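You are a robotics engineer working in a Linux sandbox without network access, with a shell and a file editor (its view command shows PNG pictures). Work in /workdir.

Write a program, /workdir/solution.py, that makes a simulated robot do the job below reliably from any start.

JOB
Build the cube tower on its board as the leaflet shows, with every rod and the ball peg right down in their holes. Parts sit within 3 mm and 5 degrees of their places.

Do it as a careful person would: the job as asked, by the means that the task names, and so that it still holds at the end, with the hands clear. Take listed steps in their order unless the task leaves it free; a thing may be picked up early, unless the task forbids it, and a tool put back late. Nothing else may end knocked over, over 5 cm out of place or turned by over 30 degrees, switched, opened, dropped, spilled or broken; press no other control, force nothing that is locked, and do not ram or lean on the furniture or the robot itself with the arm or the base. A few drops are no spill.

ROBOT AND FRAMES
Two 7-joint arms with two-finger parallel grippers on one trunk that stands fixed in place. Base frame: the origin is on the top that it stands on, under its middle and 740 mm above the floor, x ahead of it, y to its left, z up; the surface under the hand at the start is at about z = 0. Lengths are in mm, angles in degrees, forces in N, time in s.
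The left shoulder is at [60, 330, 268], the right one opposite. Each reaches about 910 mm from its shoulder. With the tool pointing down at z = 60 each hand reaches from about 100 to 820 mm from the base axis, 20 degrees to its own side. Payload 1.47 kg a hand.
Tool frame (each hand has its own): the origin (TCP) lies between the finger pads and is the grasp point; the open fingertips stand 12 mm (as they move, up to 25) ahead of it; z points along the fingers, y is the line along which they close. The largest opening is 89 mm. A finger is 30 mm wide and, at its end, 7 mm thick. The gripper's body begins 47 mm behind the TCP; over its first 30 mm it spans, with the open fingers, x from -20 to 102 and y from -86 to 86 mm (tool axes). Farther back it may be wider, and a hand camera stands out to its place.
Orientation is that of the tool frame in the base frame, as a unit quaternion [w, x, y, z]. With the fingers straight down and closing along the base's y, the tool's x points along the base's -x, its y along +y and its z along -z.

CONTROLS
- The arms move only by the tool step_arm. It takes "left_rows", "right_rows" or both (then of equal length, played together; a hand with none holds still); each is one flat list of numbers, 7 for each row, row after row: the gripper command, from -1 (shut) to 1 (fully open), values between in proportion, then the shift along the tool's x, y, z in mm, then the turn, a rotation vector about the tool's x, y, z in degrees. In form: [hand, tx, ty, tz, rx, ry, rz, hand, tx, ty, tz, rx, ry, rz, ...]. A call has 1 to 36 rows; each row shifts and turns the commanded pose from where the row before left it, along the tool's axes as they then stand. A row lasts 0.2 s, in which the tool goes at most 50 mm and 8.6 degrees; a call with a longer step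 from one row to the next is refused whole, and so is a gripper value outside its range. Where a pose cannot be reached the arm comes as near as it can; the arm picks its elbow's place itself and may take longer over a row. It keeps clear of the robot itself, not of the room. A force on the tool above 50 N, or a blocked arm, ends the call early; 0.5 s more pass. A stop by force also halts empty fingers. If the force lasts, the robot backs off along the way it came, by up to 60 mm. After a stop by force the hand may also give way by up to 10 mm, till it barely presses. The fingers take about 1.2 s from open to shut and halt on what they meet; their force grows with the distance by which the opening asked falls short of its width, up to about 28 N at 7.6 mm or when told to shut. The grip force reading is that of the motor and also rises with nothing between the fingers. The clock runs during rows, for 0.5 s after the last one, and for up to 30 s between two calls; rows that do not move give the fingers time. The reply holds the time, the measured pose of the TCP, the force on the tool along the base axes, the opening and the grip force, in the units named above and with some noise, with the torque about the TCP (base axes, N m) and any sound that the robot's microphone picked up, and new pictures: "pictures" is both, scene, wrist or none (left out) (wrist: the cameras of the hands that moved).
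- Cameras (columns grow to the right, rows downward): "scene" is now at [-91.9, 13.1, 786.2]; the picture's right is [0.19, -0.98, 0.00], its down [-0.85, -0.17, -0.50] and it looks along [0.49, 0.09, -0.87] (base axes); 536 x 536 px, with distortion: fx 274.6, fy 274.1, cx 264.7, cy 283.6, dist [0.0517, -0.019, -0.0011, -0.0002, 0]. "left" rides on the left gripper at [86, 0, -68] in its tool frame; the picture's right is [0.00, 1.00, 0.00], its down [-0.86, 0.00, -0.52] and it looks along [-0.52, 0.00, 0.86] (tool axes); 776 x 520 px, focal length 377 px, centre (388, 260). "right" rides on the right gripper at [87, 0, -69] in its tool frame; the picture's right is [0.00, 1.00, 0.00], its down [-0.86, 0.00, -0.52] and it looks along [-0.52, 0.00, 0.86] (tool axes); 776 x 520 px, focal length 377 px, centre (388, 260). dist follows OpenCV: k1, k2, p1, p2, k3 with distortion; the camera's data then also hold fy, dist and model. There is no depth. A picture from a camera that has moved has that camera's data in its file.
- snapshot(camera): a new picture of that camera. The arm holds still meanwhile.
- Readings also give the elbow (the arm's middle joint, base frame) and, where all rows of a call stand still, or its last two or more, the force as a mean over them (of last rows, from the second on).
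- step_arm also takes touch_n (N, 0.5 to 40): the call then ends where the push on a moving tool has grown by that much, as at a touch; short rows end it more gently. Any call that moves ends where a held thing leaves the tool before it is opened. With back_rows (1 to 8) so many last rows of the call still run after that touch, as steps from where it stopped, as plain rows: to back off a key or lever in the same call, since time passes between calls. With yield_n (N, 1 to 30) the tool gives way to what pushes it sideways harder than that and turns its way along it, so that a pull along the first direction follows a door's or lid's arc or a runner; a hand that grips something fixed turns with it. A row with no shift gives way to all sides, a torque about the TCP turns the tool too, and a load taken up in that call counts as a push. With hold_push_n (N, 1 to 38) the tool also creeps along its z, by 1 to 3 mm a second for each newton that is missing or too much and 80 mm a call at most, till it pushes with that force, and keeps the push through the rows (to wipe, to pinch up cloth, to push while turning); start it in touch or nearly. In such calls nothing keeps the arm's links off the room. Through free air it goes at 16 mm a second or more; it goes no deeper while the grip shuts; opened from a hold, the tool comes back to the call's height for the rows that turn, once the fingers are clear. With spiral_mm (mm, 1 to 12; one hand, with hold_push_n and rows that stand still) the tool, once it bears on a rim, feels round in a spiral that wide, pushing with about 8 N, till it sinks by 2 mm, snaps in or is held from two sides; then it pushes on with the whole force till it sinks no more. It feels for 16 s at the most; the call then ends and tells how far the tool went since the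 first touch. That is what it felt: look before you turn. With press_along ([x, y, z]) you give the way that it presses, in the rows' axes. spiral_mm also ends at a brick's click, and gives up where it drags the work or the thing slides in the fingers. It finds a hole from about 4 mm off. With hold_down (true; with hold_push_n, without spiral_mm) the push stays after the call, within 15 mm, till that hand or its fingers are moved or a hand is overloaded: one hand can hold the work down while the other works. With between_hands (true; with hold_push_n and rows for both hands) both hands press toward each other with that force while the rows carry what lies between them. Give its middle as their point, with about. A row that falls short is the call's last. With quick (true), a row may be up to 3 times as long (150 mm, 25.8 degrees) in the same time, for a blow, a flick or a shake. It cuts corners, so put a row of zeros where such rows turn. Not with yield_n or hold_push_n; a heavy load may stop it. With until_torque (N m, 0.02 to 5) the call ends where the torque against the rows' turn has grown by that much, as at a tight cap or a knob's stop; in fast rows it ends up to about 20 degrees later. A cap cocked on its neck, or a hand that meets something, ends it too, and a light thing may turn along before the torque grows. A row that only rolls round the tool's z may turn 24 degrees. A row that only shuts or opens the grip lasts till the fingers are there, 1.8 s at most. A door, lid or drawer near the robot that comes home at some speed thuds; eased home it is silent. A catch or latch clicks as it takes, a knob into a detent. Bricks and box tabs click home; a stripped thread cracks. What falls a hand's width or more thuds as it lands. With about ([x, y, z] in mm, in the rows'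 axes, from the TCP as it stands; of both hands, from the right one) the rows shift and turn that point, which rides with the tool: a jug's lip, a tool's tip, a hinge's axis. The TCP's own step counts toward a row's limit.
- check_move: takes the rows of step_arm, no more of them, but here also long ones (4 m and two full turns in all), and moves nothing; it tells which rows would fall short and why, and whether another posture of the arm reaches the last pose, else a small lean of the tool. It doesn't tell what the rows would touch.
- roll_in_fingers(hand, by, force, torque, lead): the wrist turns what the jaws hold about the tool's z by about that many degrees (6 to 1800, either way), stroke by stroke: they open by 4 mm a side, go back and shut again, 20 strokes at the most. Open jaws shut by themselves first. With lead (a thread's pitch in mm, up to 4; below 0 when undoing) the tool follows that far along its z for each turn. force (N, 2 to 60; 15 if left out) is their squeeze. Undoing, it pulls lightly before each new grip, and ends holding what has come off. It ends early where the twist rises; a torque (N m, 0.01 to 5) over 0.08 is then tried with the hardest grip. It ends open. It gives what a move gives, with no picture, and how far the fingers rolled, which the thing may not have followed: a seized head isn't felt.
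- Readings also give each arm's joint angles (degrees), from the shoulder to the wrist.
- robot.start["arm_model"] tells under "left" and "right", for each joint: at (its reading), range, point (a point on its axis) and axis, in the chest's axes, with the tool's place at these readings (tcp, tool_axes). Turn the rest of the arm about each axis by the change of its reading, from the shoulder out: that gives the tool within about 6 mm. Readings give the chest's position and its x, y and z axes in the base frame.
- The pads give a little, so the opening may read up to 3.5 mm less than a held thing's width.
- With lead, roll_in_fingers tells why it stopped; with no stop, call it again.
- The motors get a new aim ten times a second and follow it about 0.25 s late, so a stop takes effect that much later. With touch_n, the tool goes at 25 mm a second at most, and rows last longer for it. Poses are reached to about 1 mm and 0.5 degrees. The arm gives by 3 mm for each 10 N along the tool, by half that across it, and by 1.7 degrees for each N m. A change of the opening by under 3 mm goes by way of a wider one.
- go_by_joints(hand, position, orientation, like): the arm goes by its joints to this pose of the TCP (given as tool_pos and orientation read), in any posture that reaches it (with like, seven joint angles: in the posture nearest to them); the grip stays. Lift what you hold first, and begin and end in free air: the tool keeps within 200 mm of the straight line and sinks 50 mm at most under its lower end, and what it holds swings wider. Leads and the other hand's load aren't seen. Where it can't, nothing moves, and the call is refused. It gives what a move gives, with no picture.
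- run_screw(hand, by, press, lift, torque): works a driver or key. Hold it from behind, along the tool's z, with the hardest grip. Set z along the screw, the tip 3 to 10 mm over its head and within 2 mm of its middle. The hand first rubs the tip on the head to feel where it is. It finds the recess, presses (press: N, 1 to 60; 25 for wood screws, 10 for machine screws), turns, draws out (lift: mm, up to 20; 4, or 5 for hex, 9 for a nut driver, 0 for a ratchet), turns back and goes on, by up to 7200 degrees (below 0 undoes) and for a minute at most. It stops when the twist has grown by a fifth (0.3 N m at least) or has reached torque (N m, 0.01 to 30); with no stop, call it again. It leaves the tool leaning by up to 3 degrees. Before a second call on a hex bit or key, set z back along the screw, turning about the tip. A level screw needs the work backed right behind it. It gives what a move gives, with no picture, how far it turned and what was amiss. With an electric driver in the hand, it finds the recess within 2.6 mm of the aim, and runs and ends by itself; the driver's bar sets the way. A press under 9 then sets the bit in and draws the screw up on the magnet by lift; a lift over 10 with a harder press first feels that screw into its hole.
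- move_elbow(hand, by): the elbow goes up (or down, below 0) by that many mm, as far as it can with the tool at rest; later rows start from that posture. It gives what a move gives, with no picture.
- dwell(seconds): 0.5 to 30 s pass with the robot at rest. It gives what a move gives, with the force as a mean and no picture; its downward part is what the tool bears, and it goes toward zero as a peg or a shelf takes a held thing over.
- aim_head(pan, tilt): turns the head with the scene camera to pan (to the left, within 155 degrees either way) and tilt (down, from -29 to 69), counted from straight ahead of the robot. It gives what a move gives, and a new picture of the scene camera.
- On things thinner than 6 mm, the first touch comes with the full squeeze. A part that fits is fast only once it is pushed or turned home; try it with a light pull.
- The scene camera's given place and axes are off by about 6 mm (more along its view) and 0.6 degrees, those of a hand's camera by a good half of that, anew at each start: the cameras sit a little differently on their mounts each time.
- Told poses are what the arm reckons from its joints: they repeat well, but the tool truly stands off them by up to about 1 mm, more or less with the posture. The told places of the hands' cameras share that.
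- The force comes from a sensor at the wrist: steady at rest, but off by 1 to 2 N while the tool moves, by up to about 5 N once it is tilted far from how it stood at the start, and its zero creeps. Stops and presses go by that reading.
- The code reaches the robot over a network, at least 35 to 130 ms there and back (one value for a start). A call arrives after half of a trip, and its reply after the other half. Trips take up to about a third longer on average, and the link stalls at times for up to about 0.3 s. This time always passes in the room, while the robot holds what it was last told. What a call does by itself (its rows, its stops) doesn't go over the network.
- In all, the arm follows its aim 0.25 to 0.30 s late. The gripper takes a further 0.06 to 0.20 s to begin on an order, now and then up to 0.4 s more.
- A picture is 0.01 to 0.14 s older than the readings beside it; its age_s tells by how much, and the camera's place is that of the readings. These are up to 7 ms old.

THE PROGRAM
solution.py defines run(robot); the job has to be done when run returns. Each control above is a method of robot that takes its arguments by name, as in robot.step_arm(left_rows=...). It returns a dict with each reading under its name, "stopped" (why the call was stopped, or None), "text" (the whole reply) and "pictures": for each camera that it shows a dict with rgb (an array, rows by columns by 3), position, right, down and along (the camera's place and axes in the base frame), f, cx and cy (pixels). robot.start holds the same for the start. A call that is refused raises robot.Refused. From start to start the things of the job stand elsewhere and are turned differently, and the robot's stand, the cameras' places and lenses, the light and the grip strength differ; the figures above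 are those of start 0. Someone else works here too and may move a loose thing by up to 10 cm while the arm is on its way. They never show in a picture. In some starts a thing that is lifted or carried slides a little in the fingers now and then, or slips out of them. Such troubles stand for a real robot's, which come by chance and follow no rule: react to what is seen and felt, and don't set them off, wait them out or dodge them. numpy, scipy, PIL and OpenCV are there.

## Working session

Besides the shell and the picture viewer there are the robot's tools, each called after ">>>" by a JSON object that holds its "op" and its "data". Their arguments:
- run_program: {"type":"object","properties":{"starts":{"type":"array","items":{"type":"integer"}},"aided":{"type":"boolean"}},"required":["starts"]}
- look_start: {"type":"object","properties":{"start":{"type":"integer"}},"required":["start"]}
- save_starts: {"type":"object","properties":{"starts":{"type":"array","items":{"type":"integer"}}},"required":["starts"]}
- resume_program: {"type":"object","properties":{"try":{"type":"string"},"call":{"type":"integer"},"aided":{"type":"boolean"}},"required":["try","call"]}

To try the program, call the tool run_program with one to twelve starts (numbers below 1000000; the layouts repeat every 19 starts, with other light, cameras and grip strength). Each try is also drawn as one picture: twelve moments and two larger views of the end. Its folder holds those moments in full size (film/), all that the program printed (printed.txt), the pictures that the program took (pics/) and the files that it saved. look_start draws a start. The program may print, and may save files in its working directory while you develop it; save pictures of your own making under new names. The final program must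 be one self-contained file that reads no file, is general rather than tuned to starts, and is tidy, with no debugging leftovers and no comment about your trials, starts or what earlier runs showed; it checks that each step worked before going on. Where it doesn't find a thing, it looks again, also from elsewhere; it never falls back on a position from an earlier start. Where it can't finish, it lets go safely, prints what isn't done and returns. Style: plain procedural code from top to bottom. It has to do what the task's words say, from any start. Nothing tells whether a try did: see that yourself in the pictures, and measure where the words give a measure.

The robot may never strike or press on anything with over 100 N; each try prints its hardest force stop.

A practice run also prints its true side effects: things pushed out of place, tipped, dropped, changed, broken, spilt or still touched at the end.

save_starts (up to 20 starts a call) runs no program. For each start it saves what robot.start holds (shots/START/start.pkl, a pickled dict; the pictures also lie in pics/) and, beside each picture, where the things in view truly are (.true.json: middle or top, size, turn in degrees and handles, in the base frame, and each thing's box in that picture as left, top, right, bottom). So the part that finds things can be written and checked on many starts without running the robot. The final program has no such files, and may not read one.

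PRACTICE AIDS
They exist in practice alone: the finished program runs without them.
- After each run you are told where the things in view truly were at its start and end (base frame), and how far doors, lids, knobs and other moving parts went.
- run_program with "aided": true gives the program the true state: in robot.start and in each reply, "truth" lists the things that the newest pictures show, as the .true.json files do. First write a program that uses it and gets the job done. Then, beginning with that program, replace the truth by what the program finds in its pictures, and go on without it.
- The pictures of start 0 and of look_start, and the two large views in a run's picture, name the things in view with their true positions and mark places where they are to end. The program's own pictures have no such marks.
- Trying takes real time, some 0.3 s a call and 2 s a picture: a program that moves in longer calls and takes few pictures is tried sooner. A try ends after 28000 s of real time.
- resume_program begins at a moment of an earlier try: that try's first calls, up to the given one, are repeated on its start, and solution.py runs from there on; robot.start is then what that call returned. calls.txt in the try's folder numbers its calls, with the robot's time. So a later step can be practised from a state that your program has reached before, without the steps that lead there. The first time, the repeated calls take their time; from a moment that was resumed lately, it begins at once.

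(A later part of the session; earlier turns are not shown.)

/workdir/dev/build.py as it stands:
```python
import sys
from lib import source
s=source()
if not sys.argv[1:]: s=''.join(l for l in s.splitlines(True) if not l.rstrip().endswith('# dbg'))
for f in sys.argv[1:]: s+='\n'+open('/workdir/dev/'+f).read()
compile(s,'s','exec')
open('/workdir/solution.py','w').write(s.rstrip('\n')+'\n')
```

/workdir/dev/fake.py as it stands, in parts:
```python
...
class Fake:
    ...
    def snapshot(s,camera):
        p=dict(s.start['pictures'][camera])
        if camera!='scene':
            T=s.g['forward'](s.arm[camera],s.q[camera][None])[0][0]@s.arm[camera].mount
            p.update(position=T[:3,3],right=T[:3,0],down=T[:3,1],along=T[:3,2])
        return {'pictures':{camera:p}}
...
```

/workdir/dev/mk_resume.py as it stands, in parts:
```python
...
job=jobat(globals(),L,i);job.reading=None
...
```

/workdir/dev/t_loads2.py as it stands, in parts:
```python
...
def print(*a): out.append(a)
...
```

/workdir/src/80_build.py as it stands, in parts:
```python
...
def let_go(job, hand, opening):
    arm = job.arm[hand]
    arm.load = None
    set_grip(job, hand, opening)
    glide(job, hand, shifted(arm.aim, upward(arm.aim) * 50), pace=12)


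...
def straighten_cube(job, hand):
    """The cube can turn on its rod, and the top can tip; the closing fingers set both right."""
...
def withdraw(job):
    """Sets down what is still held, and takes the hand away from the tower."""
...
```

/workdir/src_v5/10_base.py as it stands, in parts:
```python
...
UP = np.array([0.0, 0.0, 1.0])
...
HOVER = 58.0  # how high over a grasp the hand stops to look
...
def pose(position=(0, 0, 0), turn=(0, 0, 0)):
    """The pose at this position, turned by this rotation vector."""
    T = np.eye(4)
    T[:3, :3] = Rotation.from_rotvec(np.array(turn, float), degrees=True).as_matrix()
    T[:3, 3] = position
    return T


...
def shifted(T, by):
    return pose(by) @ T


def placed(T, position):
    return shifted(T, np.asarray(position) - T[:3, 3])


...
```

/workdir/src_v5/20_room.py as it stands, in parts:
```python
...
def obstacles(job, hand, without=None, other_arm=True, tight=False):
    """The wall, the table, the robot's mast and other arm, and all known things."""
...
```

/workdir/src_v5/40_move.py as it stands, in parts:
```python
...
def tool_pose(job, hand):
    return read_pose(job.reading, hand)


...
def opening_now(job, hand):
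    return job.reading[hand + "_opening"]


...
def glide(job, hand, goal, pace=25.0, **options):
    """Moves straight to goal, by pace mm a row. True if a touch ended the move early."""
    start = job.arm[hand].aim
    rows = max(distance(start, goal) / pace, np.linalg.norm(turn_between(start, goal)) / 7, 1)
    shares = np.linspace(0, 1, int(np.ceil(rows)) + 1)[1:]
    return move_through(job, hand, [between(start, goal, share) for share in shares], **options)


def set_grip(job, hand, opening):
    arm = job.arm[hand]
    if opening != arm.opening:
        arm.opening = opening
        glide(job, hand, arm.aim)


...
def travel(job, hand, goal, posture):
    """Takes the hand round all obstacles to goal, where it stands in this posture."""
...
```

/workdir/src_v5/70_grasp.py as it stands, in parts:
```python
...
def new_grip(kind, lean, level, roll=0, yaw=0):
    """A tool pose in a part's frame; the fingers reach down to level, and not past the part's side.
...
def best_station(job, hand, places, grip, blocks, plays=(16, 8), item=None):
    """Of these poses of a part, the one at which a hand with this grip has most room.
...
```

View /workdir/v/c.png

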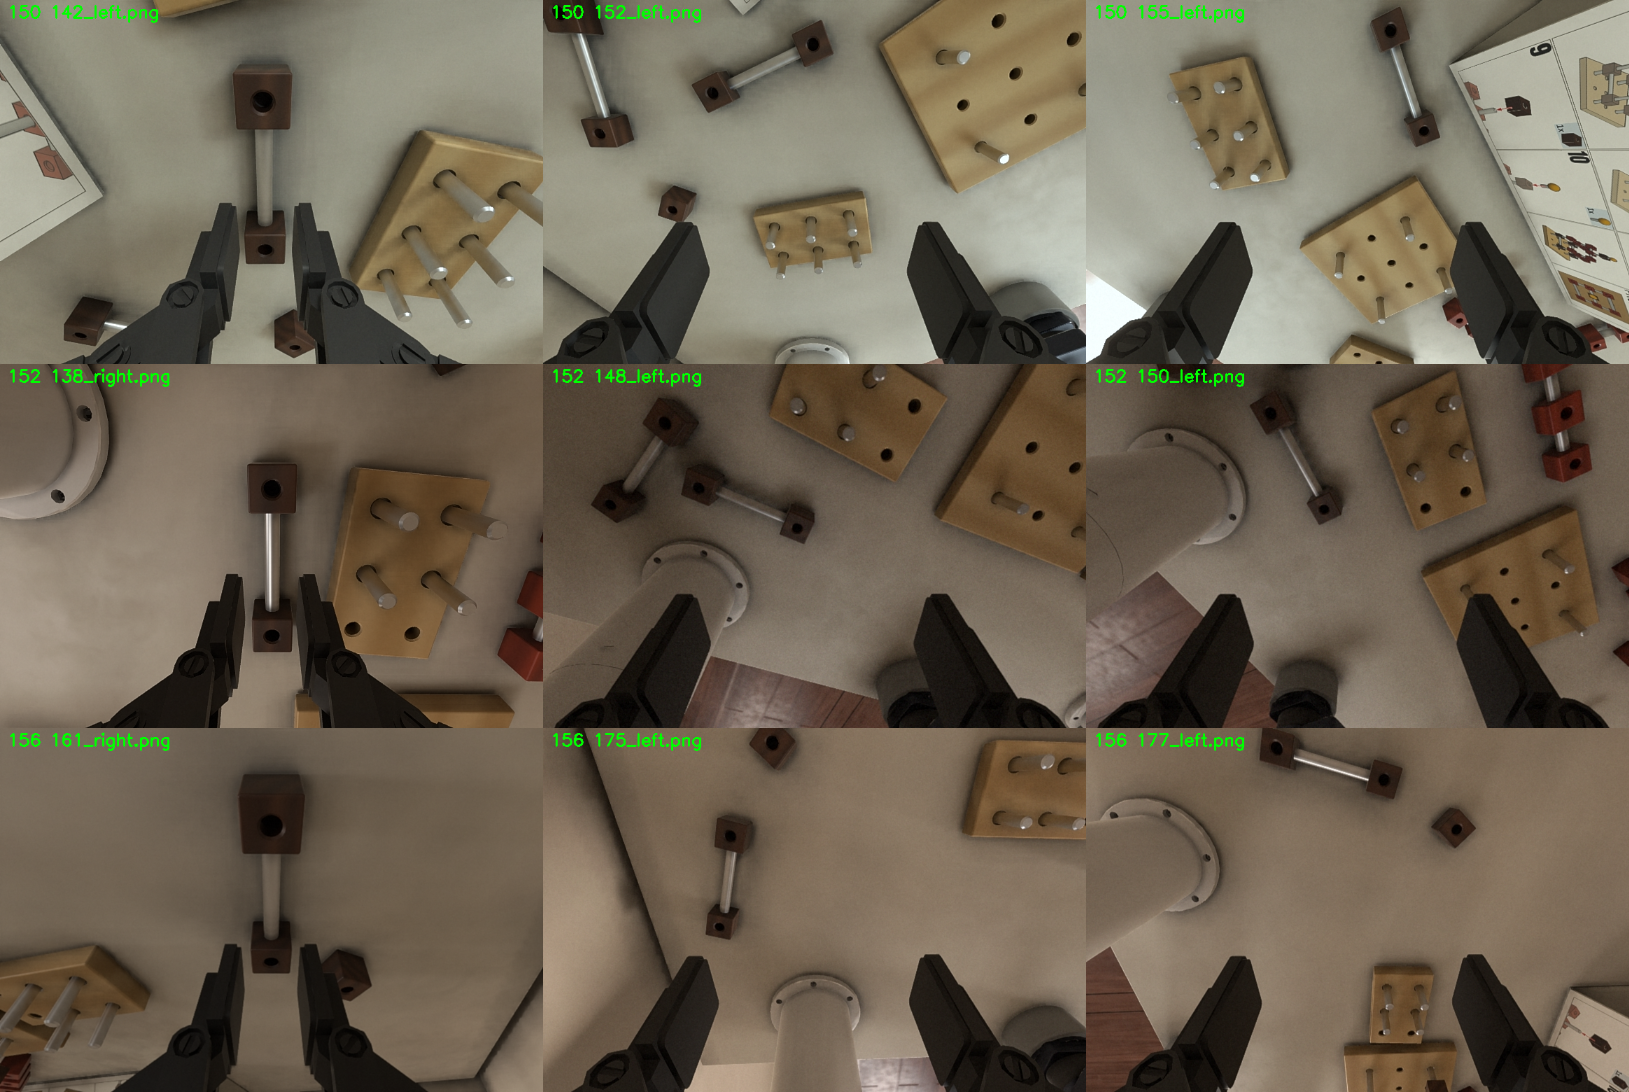

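```bash
cd /workdir/dev; python3 lint.py; python3 build.py; wc /workdir/solution.py; grep -nE "dbg|debug|open\(|pickle|truth" /workdir/solution.py; ls /workdir/runs | tail -12; wc -l /workdir/src/*.py
```

```text
twice x
twice y
shadows blocks_of {'x'}
shadows holes_of {'x'}
shadows balls_of {'x'}
shadows finger_balls {'x'}
shadows hand_balls {'y', 'x'}
shadows read_pose {'y', 'x'}
shadows swing {'y', 'x'}
shadows park {'y', 'x'}
shadows project {'y', 'x'}
unused local match {'score'}
shadows find_leaflet {'y', 'x'}
shadows find_wall {'y'}
shadows turn_to_holes {'x'}
shadows bar_middles {'y', 'x'}
shadows table_area {'y', 'x'}
shadows survey {'y', 'x'}
shadows search {'y', 'x'}
shadows learn_table {'y', 'x'}
shadows pinches {'x'}
shadows slots_of {'y', 'x'}
shadows check_load {'x'}
shadows set_down {'y', 'x'}
2120 lines
 2120 13045 97003 /workdir/solution.py
019_start151
019_start152
019_start153
019_start154
019_start155
019_start156
020_start154
020_start155
021_start155
022_start155
023_start155
024_start155
  143 /workdir/src/10_base.py
  126 /workdir/src/20_room.py
  192 /workdir/src/30_arm.py
  140 /workdir/src/40_move.py
  107 /workdir/src/50_view.py
  171 /workdir/src/52_edges.py
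  127 /workdir/src/55_match.py
  210 /workdir/src/57_things.py
  165 /workdir/src/58_fallen.py
  167 /workdir/src/60_start.py
  194 /workdir/src/70_grasp.py
  396 /workdir/src/80_build.py
 2138 total
```

```bash
cd /workdir; cat src/80_build.py
```

```text
# ---------------------------------------------------------------- taking up and setting down

def turn_to_shaft(T, view, blocks):
    """The pose of a peg whose ball is at T, by its shaft; None if that should show and does not."""
    turns = [0 * UP] + [by * axis for by in range(8, 41, 8) for axis in ring(by * 3 // 4)]
    fits = [refine(thing("shaft", T @ pose(turn=turn)), [view], [0.01] * 3 + [4, 4, 0.01], 2.5,
                   blocks, T) for turn in turns]
    best = max(fits, key=lambda fit: fit.fitting * fit.support)
    lean = turn_onto(T[:3, 2], best.T[:3, 2])
    print("   shaft", lean.round(1), best.fitting, best.shown, fits[0].fitting, fits[0].shown)  # dbg
    if best.fitting * best.support < 11.5:
        return T if fits[0].shown < 14 or fits[0].support > 0.55 else None
    return placed(pose(turn=lean) @ T, T[:3, 3]) if np.linalg.norm(lean) > 2.5 else T


def check_load(job, hand, view):
    """Measures how the held part sits in the fingers, as it may have slid or turned there.

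    A part that is no longer held near its middle, or is not made out, has to be gripped anew.
    """
    load = job.arm[hand].load
    kind, held = load.kind, view.tool @ load.T
    blocks = all_blocks([job.board] + job.built)
    spread = {"rod": [0.3, 0.3, 4, 0.5, 0.5, 0.01], "peg": [0.6, 0.6, 4, 1, 1, 1]}.get(kind)
    shape, axes = "ball" if kind == "peg" else kind, np.eye(4) if spread else view.tool

    def fits_from(poses):
        return [refine(thing(shape, T), [view], spread or [2, 0.3, 3, 0.7, 3, 0.5], 4, blocks, axes)
                for T in poses]

    fits = fits_from(shifted(held, UP * by) for by in (0, -5, -10, 5, 10))
    if kind in CUBES and max(fit.support for fit in fits) < 0.75:
        along = np.arange(6, CUBES[kind][-1] + 20, 6)
        fits += fits_from(shifted(held @ pose((x, 0, 0)), UP * by)
                          for x in np.r_[along, -along] for by in (0, -6))
    fit = max(fits, key=lambda fit: fit.fitting * fit.support * (1 - 0.004 * apart(fit.T, held)))
    moved = inverse(held) @ fit.T  # dbg
    print("   load", moved[:3, 3].round(1), turn_between(np.eye(4), moved).round(1), round(fit.support, 2), len(fits))  # dbg
    seen = fit.T if kind in CUBES else placed(held, (*held[:2, 3], fit.T[2, 3]))
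    if kind == "peg":
        seen = turn_to_shaft(seen, view, blocks)
    made_out = seen is not None and fit.support > 0.5
    if made_out:
        load.T = inverse(view.tool) @ seen
    if kind != "rod" and (not made_out or distance(seen, held) > 12):
        load.direct = False


def take(job, plan):
    """Takes a part up, after a close look at it and at what lies round it."""
    hand, item, arm = plan.hand, plan.item, job.arm[plan.hand]
    turned = inverse(item.T) @ plan.take.place
    planned, way = plan.take.place @ plan.grip.T, plan.take.way
    set_grip(job, hand, plan.take.opening)
    arm.avoided.append(plan.take.posture)
    travel(job, hand, shifted(planned, way * HOVER), plan.take.posture)
    update(job, mask_leaflet(job, hand_view(job, hand)), item.T[:3, 3])
    if not known(job.things, item):
        job.failed.append(item)
        raise Trouble("the %s is no longer where it was" % NAMES[item.kind])
    goal, blocks = item.T @ turned @ plan.grip.T, obstacles(job, hand, item, tight=plan.tight)
    if (distance(goal, planned) > 12 or np.linalg.norm(turn_between(goal, planned)) > 25
            or hand_gaps(approach(goal, way), arm.opening, blocks).min() < -1.2):
        raise Trouble("things round the %s have moved" % NAMES[item.kind])
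    glide(job, hand, shifted(goal, way * (HOVER - 5)))
    glide(job, hand, goal, pace=5, touch_n=6)
    if distance(tool_pose(job, hand), goal) > 3:
        give_up(job, item, "the fingers met something on their way to the %s")
    set_grip(job, hand, 0.0)
    if not -3.5 < opening_now(job, hand) - plan.grip.width < 1.5:
        set_grip(job, hand, plan.take.opening)
        give_up(job, item, "the fingers did not close on the %s")
    held = inverse(plan.grip.T)
    slack = apply(inverse(tool_pose(job, hand)), item.T[:3, 3]) - held[:3, 3]
    arm.load = thing(item.kind, shifted(held, slack * (1, 0, 1)), width=plan.grip.width,
                     direct=plan.grip.direct, taken=goal)
    forget(job, item)
    glide(job, hand, shifted(goal, way * 16), pace=6)
    glide(job, hand, shifted(goal, way * HOVER), pace=15)
    arm.avoided.pop()
    check_load(job, hand, hand_view(job, hand))


def give_up(job, item, reason):
    """Ends a grasp that went wrong; the part has to be looked for anew."""
    job.failed.append(item)
    lose(job, item)
    raise Trouble(reason % NAMES[item.kind])


def let_go(job, hand, opening):
    arm = job.arm[hand]
    arm.load = None
    set_grip(job, hand, opening)
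    glide(job, hand, shifted(arm.aim, upward(arm.aim) * 50), pace=12)


def on_table(load, tool):
    """The tool, turned as given, with its load just touching the table at the origin."""
    part = tool @ load.T
    lowest = min(T[2, 3] - np.abs(T[2, :3]) @ half - rounding
                 for T, half, rounding, _ in blocks_of(thing(load.kind, part)))
    return shifted(tool, -np.array([part[0, 3], part[1, 3], lowest]))


def ways_to_set_down(load):
    """Tool poses that set a part down: a link so far righted that it tips upright; or as it lay."""
    ways = []
    for side in (1, -1) if load.kind in ("red", "brown") else ():
        axis = side * (load.taken @ load.T)[:3, 2]
        for left in range(0, 39, 2):
            turn = unit(np.cross(axis, UP)) * (angle_between(axis, UP) - left)
            tool = on_table(load, pose(turn=turn) @ load.taken)
            balls = hand_balls(load.width + 6)
            if tilt(tool) < 55 and (apply(tool, balls[:, :3])[:, 2] - balls[:, 3]).min() > 0:
                ways.append(tool)
                break
    return ways + [on_table(load, load.taken)]


def set_down(job, hand):
    """Sets the held part down on a free spot of the table, and lets go."""
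    arm, load = job.arm[hand], job.arm[hand].load
    blocks = obstacles(job, hand)
    del blocks[1]  # the table
    x, y = job.board.T[:2, 3]
    spots = plane_grid(x + np.arange(-140, 141, 20), y + SIDE[hand] * np.arange(140, 421, 20), 0)
    spots = spots.reshape(-1, 3)
    free = np.minimum(gaps(spots[:, None], 0, blocks).min(1), 110)
    spots = spots[np.argsort(0.05 * np.linalg.norm(spots - (x, y, 0), axis=1) - free)[:40:4]]
    for tool in ways_to_set_down(load):
        goals = np.array([pose(spot, UP * (bearing(job, hand, spot) + by - facing(tool))) @ tool
                          for spot in spots for by in (0, 60, -60, 120, -120)])
        room = np.minimum(hand_gaps(goals, load.width + 16, blocks, load).min(1), 25)
        goals = [shifted(goals[k], UP * 30) for k in np.argsort(-room, kind="stable")
                 if room[k] > 3]
        if goals and go_to_any(job, hand, goals):
            break
    depth = arm.aim[2, 3] - on_table(load, arm.aim)[2, 3] + 5
    glide(job, hand, shifted(arm.aim, -UP * depth), pace=4, touch_n=4)
    job.lost_at = arm.aim[:3, 3]
    let_go(job, hand, load.width + 6)


# ---------------------------------------------------------------- putting in

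def seat_of(job, place, kind, view):
    """The pose at which a part fits the tower as this view shows it; None if that is unclear."""
    ends = [-50, 50] if kind in ("red", "brown") else [0]
    wanted, found = apply(place, np.outer(ends, (1, 0, 0))), []
    carriers = [job.board] + [item for item in job.built if item.kind in CUBES]
    holes = [(item, index, hole) for item in carriers for index, hole in enumerate(holes_of(item))]
    for point in wanted:
        carrier, index, _ = min(holes, key=lambda hole: np.linalg.norm(hole[2] - point))
        for reach in (3, 8):
            spread = [reach / 2, reach / 2, 0.7, 0.4, 0.4, reach / 4]
            fit = refine(carrier, [view], spread, reach, screens(job, carrier))
            print("   seat", (holes_of(fit)[index] - point)[:2].round(1), round(fit.support, 2), round(fit.share, 2))  # dbg
            if fit.support > 0.5 or fit.share < 0.2:
                break
        else:
            return None
        fit = fit if fit.support > 0.5 else carrier
        found.append(holes_of(fit)[index])
    turn = heading(found[-1] - found[0]) - heading(wanted[-1] - wanted[0]) if len(ends) > 1 else 0
    seat = shifted(place @ pose(turn=UP * turn), (np.mean(found, 0) - place[:3, 3]) * (1, 1, 0))
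    if carrier is job.board or distance(seat, place) > 2.5:
        move_tower(job, carrier.T, fit.T)
    return seat


def twist_in(job, hand):
    """Presses on the held part, and twists a rod to and fro, so that it slides off a chamfer."""
    arm = job.arm[hand]
    pressed = shifted(arm.aim, -UP * 2.5) @ arm.load.T
    widest = 0 if arm.load.kind != "rod" else 10 if tilt(arm.aim) < 40 else 5
    for twist in (widest, widest / 2, 0):
        poses = [pressed @ pose(turn=UP * twist * share) @ inverse(arm.load.T)
                 for share in (0, 0.5, 1, 0.5, 0, -0.5, -1, -0.5, 0)]
        room = hand_gaps(np.array(poses), arm.load.width, obstacles(job, hand))
        if (room >= np.minimum(room[0] - 0.5, 0)).all():
            move_through(job, hand, poses)
            return


def lower(job, hand, place):
    """Lowers the held part as far as it goes; gives how high over place it has come to rest."""
    goal = place @ inverse(job.arm[hand].load.T)
    glide(job, hand, shifted(goal, UP * 18))
    height = np.inf
    for attempt in range(5):
        if attempt:
            twist_in(job, hand)
        glide(job, hand, shifted(goal, -UP * 7), pace=2.5, touch_n=5)
        before, height = height, (tool_pose(job, hand) - goal)[2, 3]
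        print("      %.1f" % height)  # dbg
        on_top = job.arm[hand].load.kind == "peg" and height > 7  # a push would tip the cube
        if height < 1.5 or height > before - 0.2 or on_top:
            break
    return height


def sits_right(job, hand, place):
    """Whether the part that is still held is seen to be at this place."""
    load = job.arm[hand].load
    check_load(job, hand, hand_view(job, hand))
    part = tool_pose(job, hand) @ load.T
    print("   sits", (part - place)[:3, 3].round(1), round(angle_between(part[:3, 2], place[:3, 2]), 1))  # dbg
    lean = angle_between(part[:3, 2], place[:3, 2])
    return load.direct and distance(part, place) < 6 and lean < 10


def put_in(job, hand, slot, put):
    """Puts the held part into its slot and lets go; gives the pose at which it is left."""
    arm, kind = job.arm[hand], slot.kind
    turned, planned = inverse(slot.T) @ put.place, arm.load.T
    arm.avoided.append(put.posture)
    travel(job, hand, shifted(put.place @ inverse(arm.load.T), UP * 28), put.posture)
    for aside in np.vstack([0 * UP, 2.2 * ring(4)[[0, 2, 1, 3]], 0 * UP, 4 * ring(2)]):
        view = hand_view(job, hand)
        check_load(job, hand, view)
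        if not arm.load.direct or apart(arm.load.T, planned) > 7:
            raise Trouble("the %s has slid in the fingers" % NAMES[kind])
        place = seat_of(job, slot.T @ turned, kind, view)
        if place is None:
            locate_tower(job, hand)
            raise Trouble("the tower is not where it was")
        height = lower(job, hand, place @ pose(aside))
        if -6 <= height < 3 and sits_right(job, hand, place):
            job.lost_at = place[:3, 3]
            let_go(job, hand, put.opening)
            return place
        glide(job, hand, shifted(arm.aim, UP * (28 - height)), pace=6)
    set_down(job, hand)
    raise Trouble("the %s does not go into its place" % NAMES[kind])


def confirm(job, hand, slot, place):
    """Looks at the part that was just put in, and counts it as built if it sits right."""
    item = thing(slot.kind, place)
    spread = [1.5, 1.5, 2, 1.5, 1.5, 1.5] if slot.kind in CUBES else [0.5, 0.5, 2, 1, 1, 0.01]
    fit = refine(item, [hand_view(job, hand)], spread, 3, screens(job, item))
    print("   built", (fit.T[:3, 3] - slot.T[:3, 3]).round(1), turn_between(place, fit.T).round(1), round(fit.support, 2), round(fit.share, 2))  # dbg
    if fit.support < 0.45 or (fit.T - place)[2, 3] > 2.8:
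        raise Trouble("the %s does not seem to sit in its place" % NAMES[slot.kind])
    job.built.append(fit if slot.kind in CUBES else item)


def cube_is_right(job, hand, shift, angle):
    """Whether the cube is seen over the board's middle and square to it, within these limits."""
    board, (cube, peg) = job.board, job.built[-2:]
    view = hand_view(job, hand)
    fit = refine(board, [view], LEVEL, 6, screens(job, board))
    print("   board", (fit.T - board.T)[:2, 3].round(1), round(fit.support, 2))  # dbg
    if fit.support > 0.6:
        move_tower(job, board.T, fit.T)
    else:
        locate_tower(job, hand)
    cube.T = placed(board.T, (*board.T[:2, 3], cube.T[2, 3]))
    fits = [refine(thing("cube", cube.T @ pose(turn=UP * yaw)), [view], [1, 1, 1, 0.5, 0.5, 8], 4,
                   blocks_of(peg)) for yaw in range(-40, 41, 10)]
    fit = max(fits, key=lambda fit: fit.support)
    off = inverse(cube.T) @ fit.T
    turn = (heading(off[:3, 0]) + 45) % 90 - 45
    print("   cube", off[:2, 3].round(1), round(turn, 1), round(fit.support, 2))  # dbg
    return fit.support > 0.6 and np.linalg.norm(off[:2, 3]) < shift and abs(turn) < angle


def straighten_cube(job, hand):
    """The cube can turn on its rod, and the top can tip; the closing fingers set both right."""
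    if cube_is_right(job, hand, 2, 2.5):
        return
    cube, grip = job.built[-2], new_grip("cube", 0, -4)
    for yaws in ((0, 180), (90, 270)):
        places = [cube.T @ pose(turn=UP * yaw) for yaw in yaws]
        station = best_station(job, hand, places, grip, obstacles(job, hand, cube), plays=[36])
        if station is not None:
            goal = station.place @ grip.T
            set_grip(job, hand, station.opening)
            travel(job, hand, shifted(goal, UP * HOVER), station.posture)
            if not glide(job, hand, goal, pace=5, touch_n=5):
                set_grip(job, hand, grip.width - 2)
            let_go(job, hand, station.opening)
    if not cube_is_right(job, hand, 3, 5):
        raise Trouble("the cube may not stand straight on the tower")


# ---------------------------------------------------------------- the job

def found_in_place(job, slot):
    """Counts a part as built that the search has found sitting right in this slot."""
    for item in loose(job, slot.kind):
        turn = min(np.linalg.norm(turn_between(T, slot.T)) for T in alike(item.kind, item.T))
        upright = angle_between(item.T[:3, 2], UP) < 4
        if distance(item.T, slot.T) < 2.8 and (turn < 4 if item.kind in CUBES else upright):
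            forget(job, item)
            job.built.append(item)
            return True
    return False


def back_off(job):
    """After a trouble: lets the fingers settle, and lifts the hand if it is close to anything."""
    hand = job.busy
    arm = job.arm[hand]
    glide(job, hand, arm.aim)
    blocks = obstacles(job, hand)
    if hand_gaps(arm.aim[None], arm.opening, blocks, arm.load).min() < 15:
        way = way_out(arm.aim, arm.opening, blocks, arm.load)
        way = upward(arm.aim) if way is None else way
        glide(job, hand, shifted(arm.aim, HOVER * way), pace=10)


def fetch(job, slot):
    """Gets a part for this slot into a hand."""
    plan = choose_part(job, slot)
    if plan is not None and plan.hand != job.busy:
        take_turn(job, plan.hand)
        plan = choose_part(job, slot, [plan.hand])
    if plan is None:
        for item in loose(job, slot.kind):
            job.failed.append(item)
            lose(job, item)
        raise Trouble("no %s can be gripped" % NAMES[slot.kind])
    print(slot.kind, plan.hand, round(tilt(plan.grip.T)), plan.item.T[:3, 3].round(1), job.reading["t"], round(plan.cost))  # dbg
    take(job, plan)


def fill(job, slot):
    """Fills one slot of the tower, trying again after each trouble. False if it stays empty."""
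    for attempt in range(20):
        try:
            if attempt:
                back_off(job)
            if job.arm[job.busy].load is None:
                if missing(job) > job.given_up or not loose(job, slot.kind):
                    search(job)
                if not loose(job, slot.kind):
                    return False
                if found_in_place(job, slot):
                    return True
                fetch(job, slot)
            hand, load = job.busy, job.arm[job.busy].load
            grip = SimpleNamespace(T=inverse(load.T), width=load.width, direct=load.direct)
            put = put_station(job, hand, slot, grip, obstacles(job, hand))
            if put is None:
                set_down(job, hand)
                raise Trouble("the %s has to be gripped another way" % NAMES[slot.kind])
            confirm(job, hand, slot, put_in(job, hand, slot, put))
            return True
        except Trouble as trouble:
            print("Trying again:", trouble)
    return False


def withdraw(job):
    """Sets down what is still held, and takes the hand away from the tower."""
    for _ in range(3):
        try:
            back_off(job)
            if job.arm[job.busy].load is not None:
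                set_down(job, job.busy)
            park(job, job.busy)
            return
        except Trouble as trouble:
            print("Trying again:", trouble)


def new_job(robot):
    return SimpleNamespace(
        robot=robot, reading=robot.start, arm={hand: new_arm(robot.start, hand) for hand in HANDS},
        busy=None,  # the hand that works; the other is parked
        board=None, wall=None, slots=[], built=[],
        things=[],  # all that stands loose on the table
        unseen=[],  # blocks in the places that have not been looked at yet
        failed=[],  # the parts, as they were thought to lie, at which a grasp went wrong
        lost_at=None, given_up=0)


def run(robot):
    job = new_job(robot)
    try:
        learn_table(job)
        job.slots = slots_of(job)
        while job.slots and fill(job, job.slots[0]):
            job.slots.pop(0)
            for arm in job.arm.values():
                arm.avoided = []
        if job.slots:
            raise Trouble("still to put in: " + ", ".join(NAMES[slot.kind] for slot in job.slots))
        straighten_cube(job, job.busy)
        print("The tower is built.")
    except Trouble as trouble:
        print("Not done:" if job.built else "Nothing is built:", trouble)
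    if job.busy is not None:
        withdraw(job)
```

```bash
cd /workdir/dev; cat mk_resume.py; ls; cat exp10.py; cat exp9.py; cat rec.py; tail -30 ../runs/020_start154/printed.txt; tail -25 ../runs/020_start154/calls.txt; tail -30 ../runs/020_start154/lines.txt
```

```text
"""python3 mk_resume.py RUN CALL EXP: solution.py that rebuilds the job at this call, then runs experiment(job)."""
from lib import *
import base64,zlib
load(globals())
L=getlog(sys.argv[1]);i=int(sys.argv[2])
job=jobat(globals(),L,i);job.reading=None
for h,a in job.arm.items():
    if a.load: a.load.width=WIDTH[a.load.kind];a.load.direct=True;a.load.taken=a.aim
blob=base64.b64encode(zlib.compress(pickle.dumps(job))).decode()
s=source()+'\nimport base64,zlib,pickle\n'+open(sys.argv[3]).read()+'''
def run(robot):
    job=pickle.loads(zlib.decompress(base64.b64decode(%r)));job.robot=robot;job.reading=robot.start
    experiment(job)
'''%blob
compile(s,'s','exec');open('/workdir/solution.py','w').write(s)
build.py
cal.pkl
dbg.py
exp1.py
exp10.py
exp2.py
exp3.py
exp4.py
exp5.py
exp6.py
exp7.py
exp8.py
exp9.py
fake.py
fallen.pkl
found.pkl
kin0.py
layouts.pkl
layouts_old.pkl
lib.py
lint.py
loads.pkl
mk_fallen.py
mk_loads.py
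mk_pegs.py
mk_resume.py
mont.py
ortho0.py
pegfits.pkl
pegs.pkl
rec.py
ref.pkl
show.py
solution_019.py
t1.py
t_115.py
t_115b.py
t_144.py
t_155.py
t_30.py
t_33.py
t_47.py
t_52.py
t_54.py
t_cal.py
t_cube.py
t_det.py
t_drop.py
t_fake.py
t_fall.py
t_fall2.py
t_fallplan.py
t_fin.py
t_fing.py
t_h.py
t_ins.py
t_insp.py
t_j.py
t_known.py
t_leaf0.py
t_leaf1.py
t_leafrod.py
t_loads.py
t_loads2.py
t_loads3.py
t_loads4.py
t_moved.py
t_occ.py
t_peg2.py
t_peg3.py
t_peg4.py
t_pegm.py
t_pegs0.py
t_pegs1.py
t_pegs2.py
t_pegs3.py
t_plan.py
t_put.py
t_ref.py
t_ref2.py
t_scene.py
t_servo.py
t_side.py
t_slide.py
t_slip.py
t_stuck.py
t_stuck2.py
t_stuck3.py
t_tow.py
t_v.py
t_wall.py
t_why.py
t_z.py
tidy1.py
def true(job,tag):
    r=job.robot.snapshot(camera='right')
    print(tag,[(t['name'][:9],t['centre']) for t in r['truth'] if t['centre'][2]>160 and t['centre'][0]<400])
def experiment(job):
    # the failed try's moment: the peg has just turned in the fingers
    hand='right';job.busy=hand
    for h,a in job.arm.items(): a.aim=tool_pose(job,h)
    job.arm['left'].opening=44.
    job.arm[hand].load.T=job.arm[hand].load.T@pose((0,0,-1.5))
    print(fill(job,job.slots[0]))
    straighten_cube(job,hand)
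    withdraw(job)
def true(job,tag):
    r=job.robot.snapshot(camera='right')
    print(tag,[(t['name'][:9],t['centre'],t.get('turn',t.get('yaw'))) for t in r['truth'] if t['centre'][2]>130 and t['centre'][0]<400])
def experiment(job):
    hand='right';job.busy=hand
    for h,a in job.arm.items(): a.aim=tool_pose(job,h);a.load=None;a.opening=opening_now(job,h)
    job.arm['left'].opening=44.
    true(job,'start')
    cube, grip = job.built[-1], new_grip("cube", 0, -4)
    for first in (0,90):
        places = [placed(job.board.T, cube.T[:3, 3]) @ pose(turn=UP * yaw) for yaw in (first, first+180)]
        station = best_station(job, hand, places, grip, obstacles(job, hand, cube), plays=[40])
        goal = station.place @ grip.T
        set_grip(job, hand, station.opening)
        travel(job, hand, shifted(goal, UP * HOVER), station.posture)
        true(job,'over')
        if not glide(job, hand, goal, pace=5, touch_n=5):
            set_grip(job, hand, grip.width - 2)
        true(job,'shut %s %s'%(job.reading['right_force'],job.reading['right_opening']))
        let_go(job, hand, station.opening)
        true(job,'after')

# ======== dev recorder
import pickle as _pickle, time as _time, traceback as _tb, builtins as _bi
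_lines=[]
def print(*a):
    _lines.append(' '.join(str(x) for x in a))
    if not _lines[-1].startswith('  ') and not _lines[-1].split()[0] in KIT: _bi.print(*a)
class _Rec:
    def __init__(s,robot):
        s.job=None;s._r=robot;s.start=robot.start;s.Refused=robot.Refused;s.log=[('start',{},s._slim(robot.start))]
    def _slim(s,r):
        d=dict(r)
        if 'pictures' in d:
            d['pictures']={k:{**p,'rgb':cv2.imencode('.png',p['rgb'])[1]} for k,p in d['pictures'].items()}
        return d
    def _state(s):
        j=s.job
        return dict(things=[(i.kind,i.T.copy()) for i in j.things],built=[(i.kind,i.T.copy()) for i in j.built],wall=getattr(j,'wall',None),
                    fix={h:a.camera_fix for h,a in j.arm.items()},load={h:a.load and (a.load.kind,a.load.T.copy()) for h,a in j.arm.items()},
                    aim={h:a.aim.copy() for h,a in j.arm.items()},opening={h:a.opening for h,a in j.arm.items()},busy=j.busy,line=len(_lines))
    def __getattr__(s,name):
        f=getattr(s._r,name)
        def call(**kw):
            try: r=f(**kw)
            except s.Refused as e:
                s.log.append((name,kw,{'refused':str(e)}));raise
            s.log.append((name,kw,s._slim(r)));s.log[-1][2]['where']=[fr.name for fr in _tb.extract_stack()[:-1]]
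            if s.job is not None: s.log[-1][2]['job']=s._state()
            return r
        return call
_run=run
_learn=learn_table
def learn_table(job):
    job.robot.job=job;_learn(job)
def run(robot):
    rec=_Rec(robot);t=_time.time()
    try: _run(rec)
    finally:
        _pickle.dump(rec.log,open('log.pkl','wb'))
        open('lines.txt','w').write('\n'.join(_lines)+'\n')
        print('real %.0f s, cpu %.0f s, calls %d'%(_time.time()-t,_time.process_time(),len(rec.log)))
Trying again: the rod slipped out of the fingers
Trying again: stopped in row 1 (left hand): the held thing left the tool; the commanded pose is now the measured one
The tower is built.
real 905 s, cpu 68 s, calls 383
358 534.6 s snapshot
359 536.1 s step_arm
360 537.9 s step_arm
361 537.9 s snapshot
362 540.9 s step_arm
363 542.7 s go_by_joints
364 542.8 s snapshot
365 543.8 s step_arm
366 546.8 s step_arm
367 548.4 s step_arm
368 549.8 s step_arm
369 551.2 s step_arm
370 551.2 s snapshot
371 553.9 s step_arm
372 555.8 s go_by_joints
373 555.9 s snapshot
374 557.4 s step_arm
375 560.1 s step_arm
376 560.2 s snapshot
377 561.9 s step_arm
378 563.7 s step_arm
379 563.8 s snapshot
380 563.9 s snapshot
381 565.1 s step_arm
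382 568.0 s go_by_joints
      -0.3
   load [0.1 0.2 0. ] [-0.1  0.   0. ] 0.82 5
   sits [-0.   0.1 -0.3] 0.1
   built [-0.1 -0.2 -0.7] [-0.4 -0.7  0. ] 0.79 1.0
rod right 0 [213.8 166.3  32. ] 484.5 8
   load [ 0.1  0.2 -0.4] [-0.3 -0.6  0. ] 1.0 5
   load [0.1 0.5 1.3] [-0.1 -0.1 -0. ] 1.0 5
   seat [-1.3 -0. ] 0.73 0.93
      0.5
   load [ 0.   0.4 -0.4] [-0.6  0.2 -0. ] 1.0 5
   sits [0.1 0.1 0.1] 0.1
   built [-1.   0.1  0.3] [-1.3  0.4  0. ] 0.79 1.0
cube left 0 [377.1 321.1  14. ] 512.4 3
   load [-0.2  0.3 -0.9] [-0.1 -1.5 -0. ] 1.0 5
   load [-0.4 -0.7  0.3] [ 0.3  1.  -0.2] 1.0 5
   seat [-0.1  0.2] 0.89 1.0
      -1.0
   load [-0.1  0.2 -0.1] [-0.3 -0.5 -0.1] 1.0 5
   sits [ 0.6 -1.4 -1.1] 0.8
   built [-0.2  1.  -1.6] [ 0.  -0.1 -0. ] 0.9 1.0
peg left 0 [ 273.4 -305.3   38. ] 537.9 8
   load [-0.1  0.  -1.4] [ 0.4 -0.5  2.7] 1.0 21
   load [-0.2  0.1  0.4] [-0.1 -0.5 -0.3] 1.0 21
   seat [-0.1  0.7] 0.97 1.0
      -1.2
   load [ 0.  -0.1 -0.3] [ -0.7 -10.5   0.7] 1.0 21
   sits [-0.1 -0.9 -1.5] 0.5
   built [-0.5  0.3 -2.1] [0. 0. 0.] 1.0 1.0
   cube 0.7 0.93
The tower is built.
```

```bash
cd /workdir/dev; cat > exp11.py <<'E'
def true(job,tag,hand):
    r=job.robot.snapshot(camera=hand)
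    print(tag,[(t['name'][:9],t['centre'],t.get('turn',t.get('yaw'))) for t in r['truth'] if (t['centre'][2]>200 or 'board' in t['name'])])
def experiment(job):
    hand='left';job.busy=hand
    for h,a in job.arm.items(): a.aim=tool_pose(job,h);a.load=None;a.opening=opening_now(job,h)
    print([b.kind for b in job.built])
    true(job,'start',hand)
    cube, grip = job.built[-2], new_grip("cube", 0, -4)
    places = [placed(job.board.T, cube.T[:3, 3]) @ pose(turn=UP * yaw) for yaw in (0, 90, 180, 270)]
    station = best_station(job, hand, places, grip, obstacles(job, hand, cube), plays=[36])
    goal = station.place @ grip.T
    set_grip(job, hand, station.opening)
    travel(job, hand, shifted(goal, UP * HOVER), station.posture)
    glide(job, hand, goal, pace=5, touch_n=5)
    set_grip(job, hand, grip.width - 2)
    glide(job, hand, goal @ pose(turn=UP*24), pace=5)
    let_go(job, hand, station.opening)
    true(job,'twisted',hand)
    try: straighten_cube(job,hand)
    except Trouble as t: print('T',t)
    true(job,'after',hand)
    withdraw(job)
E
python3 mk_resume.py 020_start154 380 exp11.py
```

```text
(no output)
```

>>> {"op": "resume_program", "data": {"try": "020_start154", "call": 380, "aided": true}}

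```text
start 154: the program ran to its end; ended at 603 s after 24 calls; force stops 0; side effects: none; picture: runs/025_start154/film.png
truly, at the start (base frame, mm): silver rod middle [251.0, 143.0, 32.0], turned -122.0 degrees; brown two-cube link middle [358.0, 188.0, 14.0], turned 106.0 degrees; brown two-cube link middle [444.0, 192.0, 14.0], turned -77.0 degrees; red three-cube link middle [358.0, -304.0, 14.0], turned -80.0 degrees; red three-cube link middle [446.0, -281.0, 14.0], turned -65.0 degrees; red three-cube link middle [448.0, -106.0, 14.0], turned -138.0 degrees; silver rod middle [257.0, -266.0, 32.0], turned -69.0 degrees; brown cube middle [376.0, 318.0, 14.0], turned 121.0 degrees; yellow ball peg middle [273.0, -307.0, 29.0], turned -69.0 degrees; rod rack middle [209.0, 117.0, 10.0], turned -122.0 degrees; leaflet middle [614.0, -80.0, 133.0], turned -90.0 degrees; tower board middle [285.0, -80.0, 10.0], turned -90.0 degrees; rod rack middle [237.0, -274.0, 10.0], turned -69.0 degrees
truly, at the end (base frame, mm): silver rod middle [285.0, -81.0, 195.0], turned -148.0 degrees; silver rod middle [236.0, -131.0, 87.0], turned -120.0 degrees; silver rod middle [235.0, -131.0, 33.0], turned -120.0 degrees; brown two-cube link middle [335.0, -81.0, 60.0], turned 90.0 degrees; brown two-cube link middle [235.0, -81.0, 60.0], turned -90.0 degrees; silver rod middle [335.0, -131.0, 33.0], turned -120.0 degrees; silver rod middle [235.0, -31.0, 87.0], turned -21.0 degrees; red three-cube link middle [285.0, -81.0, 168.0], turned 90.0 degrees; red three-cube link middle [286.0, -131.0, 114.0], turned 0.0 degrees; red three-cube link middle [285.0, -31.0, 114.0], turned 180.0 degrees; silver rod middle [335.0, -31.0, 87.0], turned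 -60.0 degrees; brown cube middle [285.0, -81.0, 222.0], turned 0.0 degrees; yellow ball peg middle [285.0, -81.0, 245.0], turned -64.0 degrees; rod rack middle [237.0, -273.0, 10.0], turned -69.0 degrees; rod rack middle [210.0, 117.0, 10.0], turned -122.0 degrees
['rod', 'rod', 'rod', 'rod', 'brown', 'brown', 'rod', 'rod', 'rod', 'rod', 'red', 'red', 'rod', 'rod', 'red', 'rod', 'cube', 'peg']
start [('brown cub', [285.0, -81.0, 222.0], 0.0), ('yellow ba', [285.0, -81.0, 245.0], -66.0), ('tower boa', [285.0, -81.0, 10.0], -90.0)]
twisted [('brown cub', [285.0, -81.0, 222.0], -24.0), ('yellow ba', [284.0, -80.0, 245.0], -90.0), ('tower boa', [285.0, -81.0, 10.0], -90.0)]
   board [0.2 0.6] 1.0
   cube [-0.6 -0. ] -23.5 1.0
   board [-0.3  0.1] 1.0
   cube [0.2 0.1] -0.2 1.0
after [('brown cub', [285.0, -81.0, 222.0], 0.0), ('yellow ba', [285.0, -81.0, 245.0], -64.0), ('tower boa', [285.0, -81.0, 10.0], -90.0)]
```

```bash
cd /workdir/dev; cp -r ../src ../src_v6; python3 build.py; cp ../solution.py solution_026.py; md5sum ../solution.py; grep -cE "dbg|debug|pickle|truth" ../solution.py
```

```text
efd316ed724ff52f326ee34f9058279a  ../solution.py
0
```

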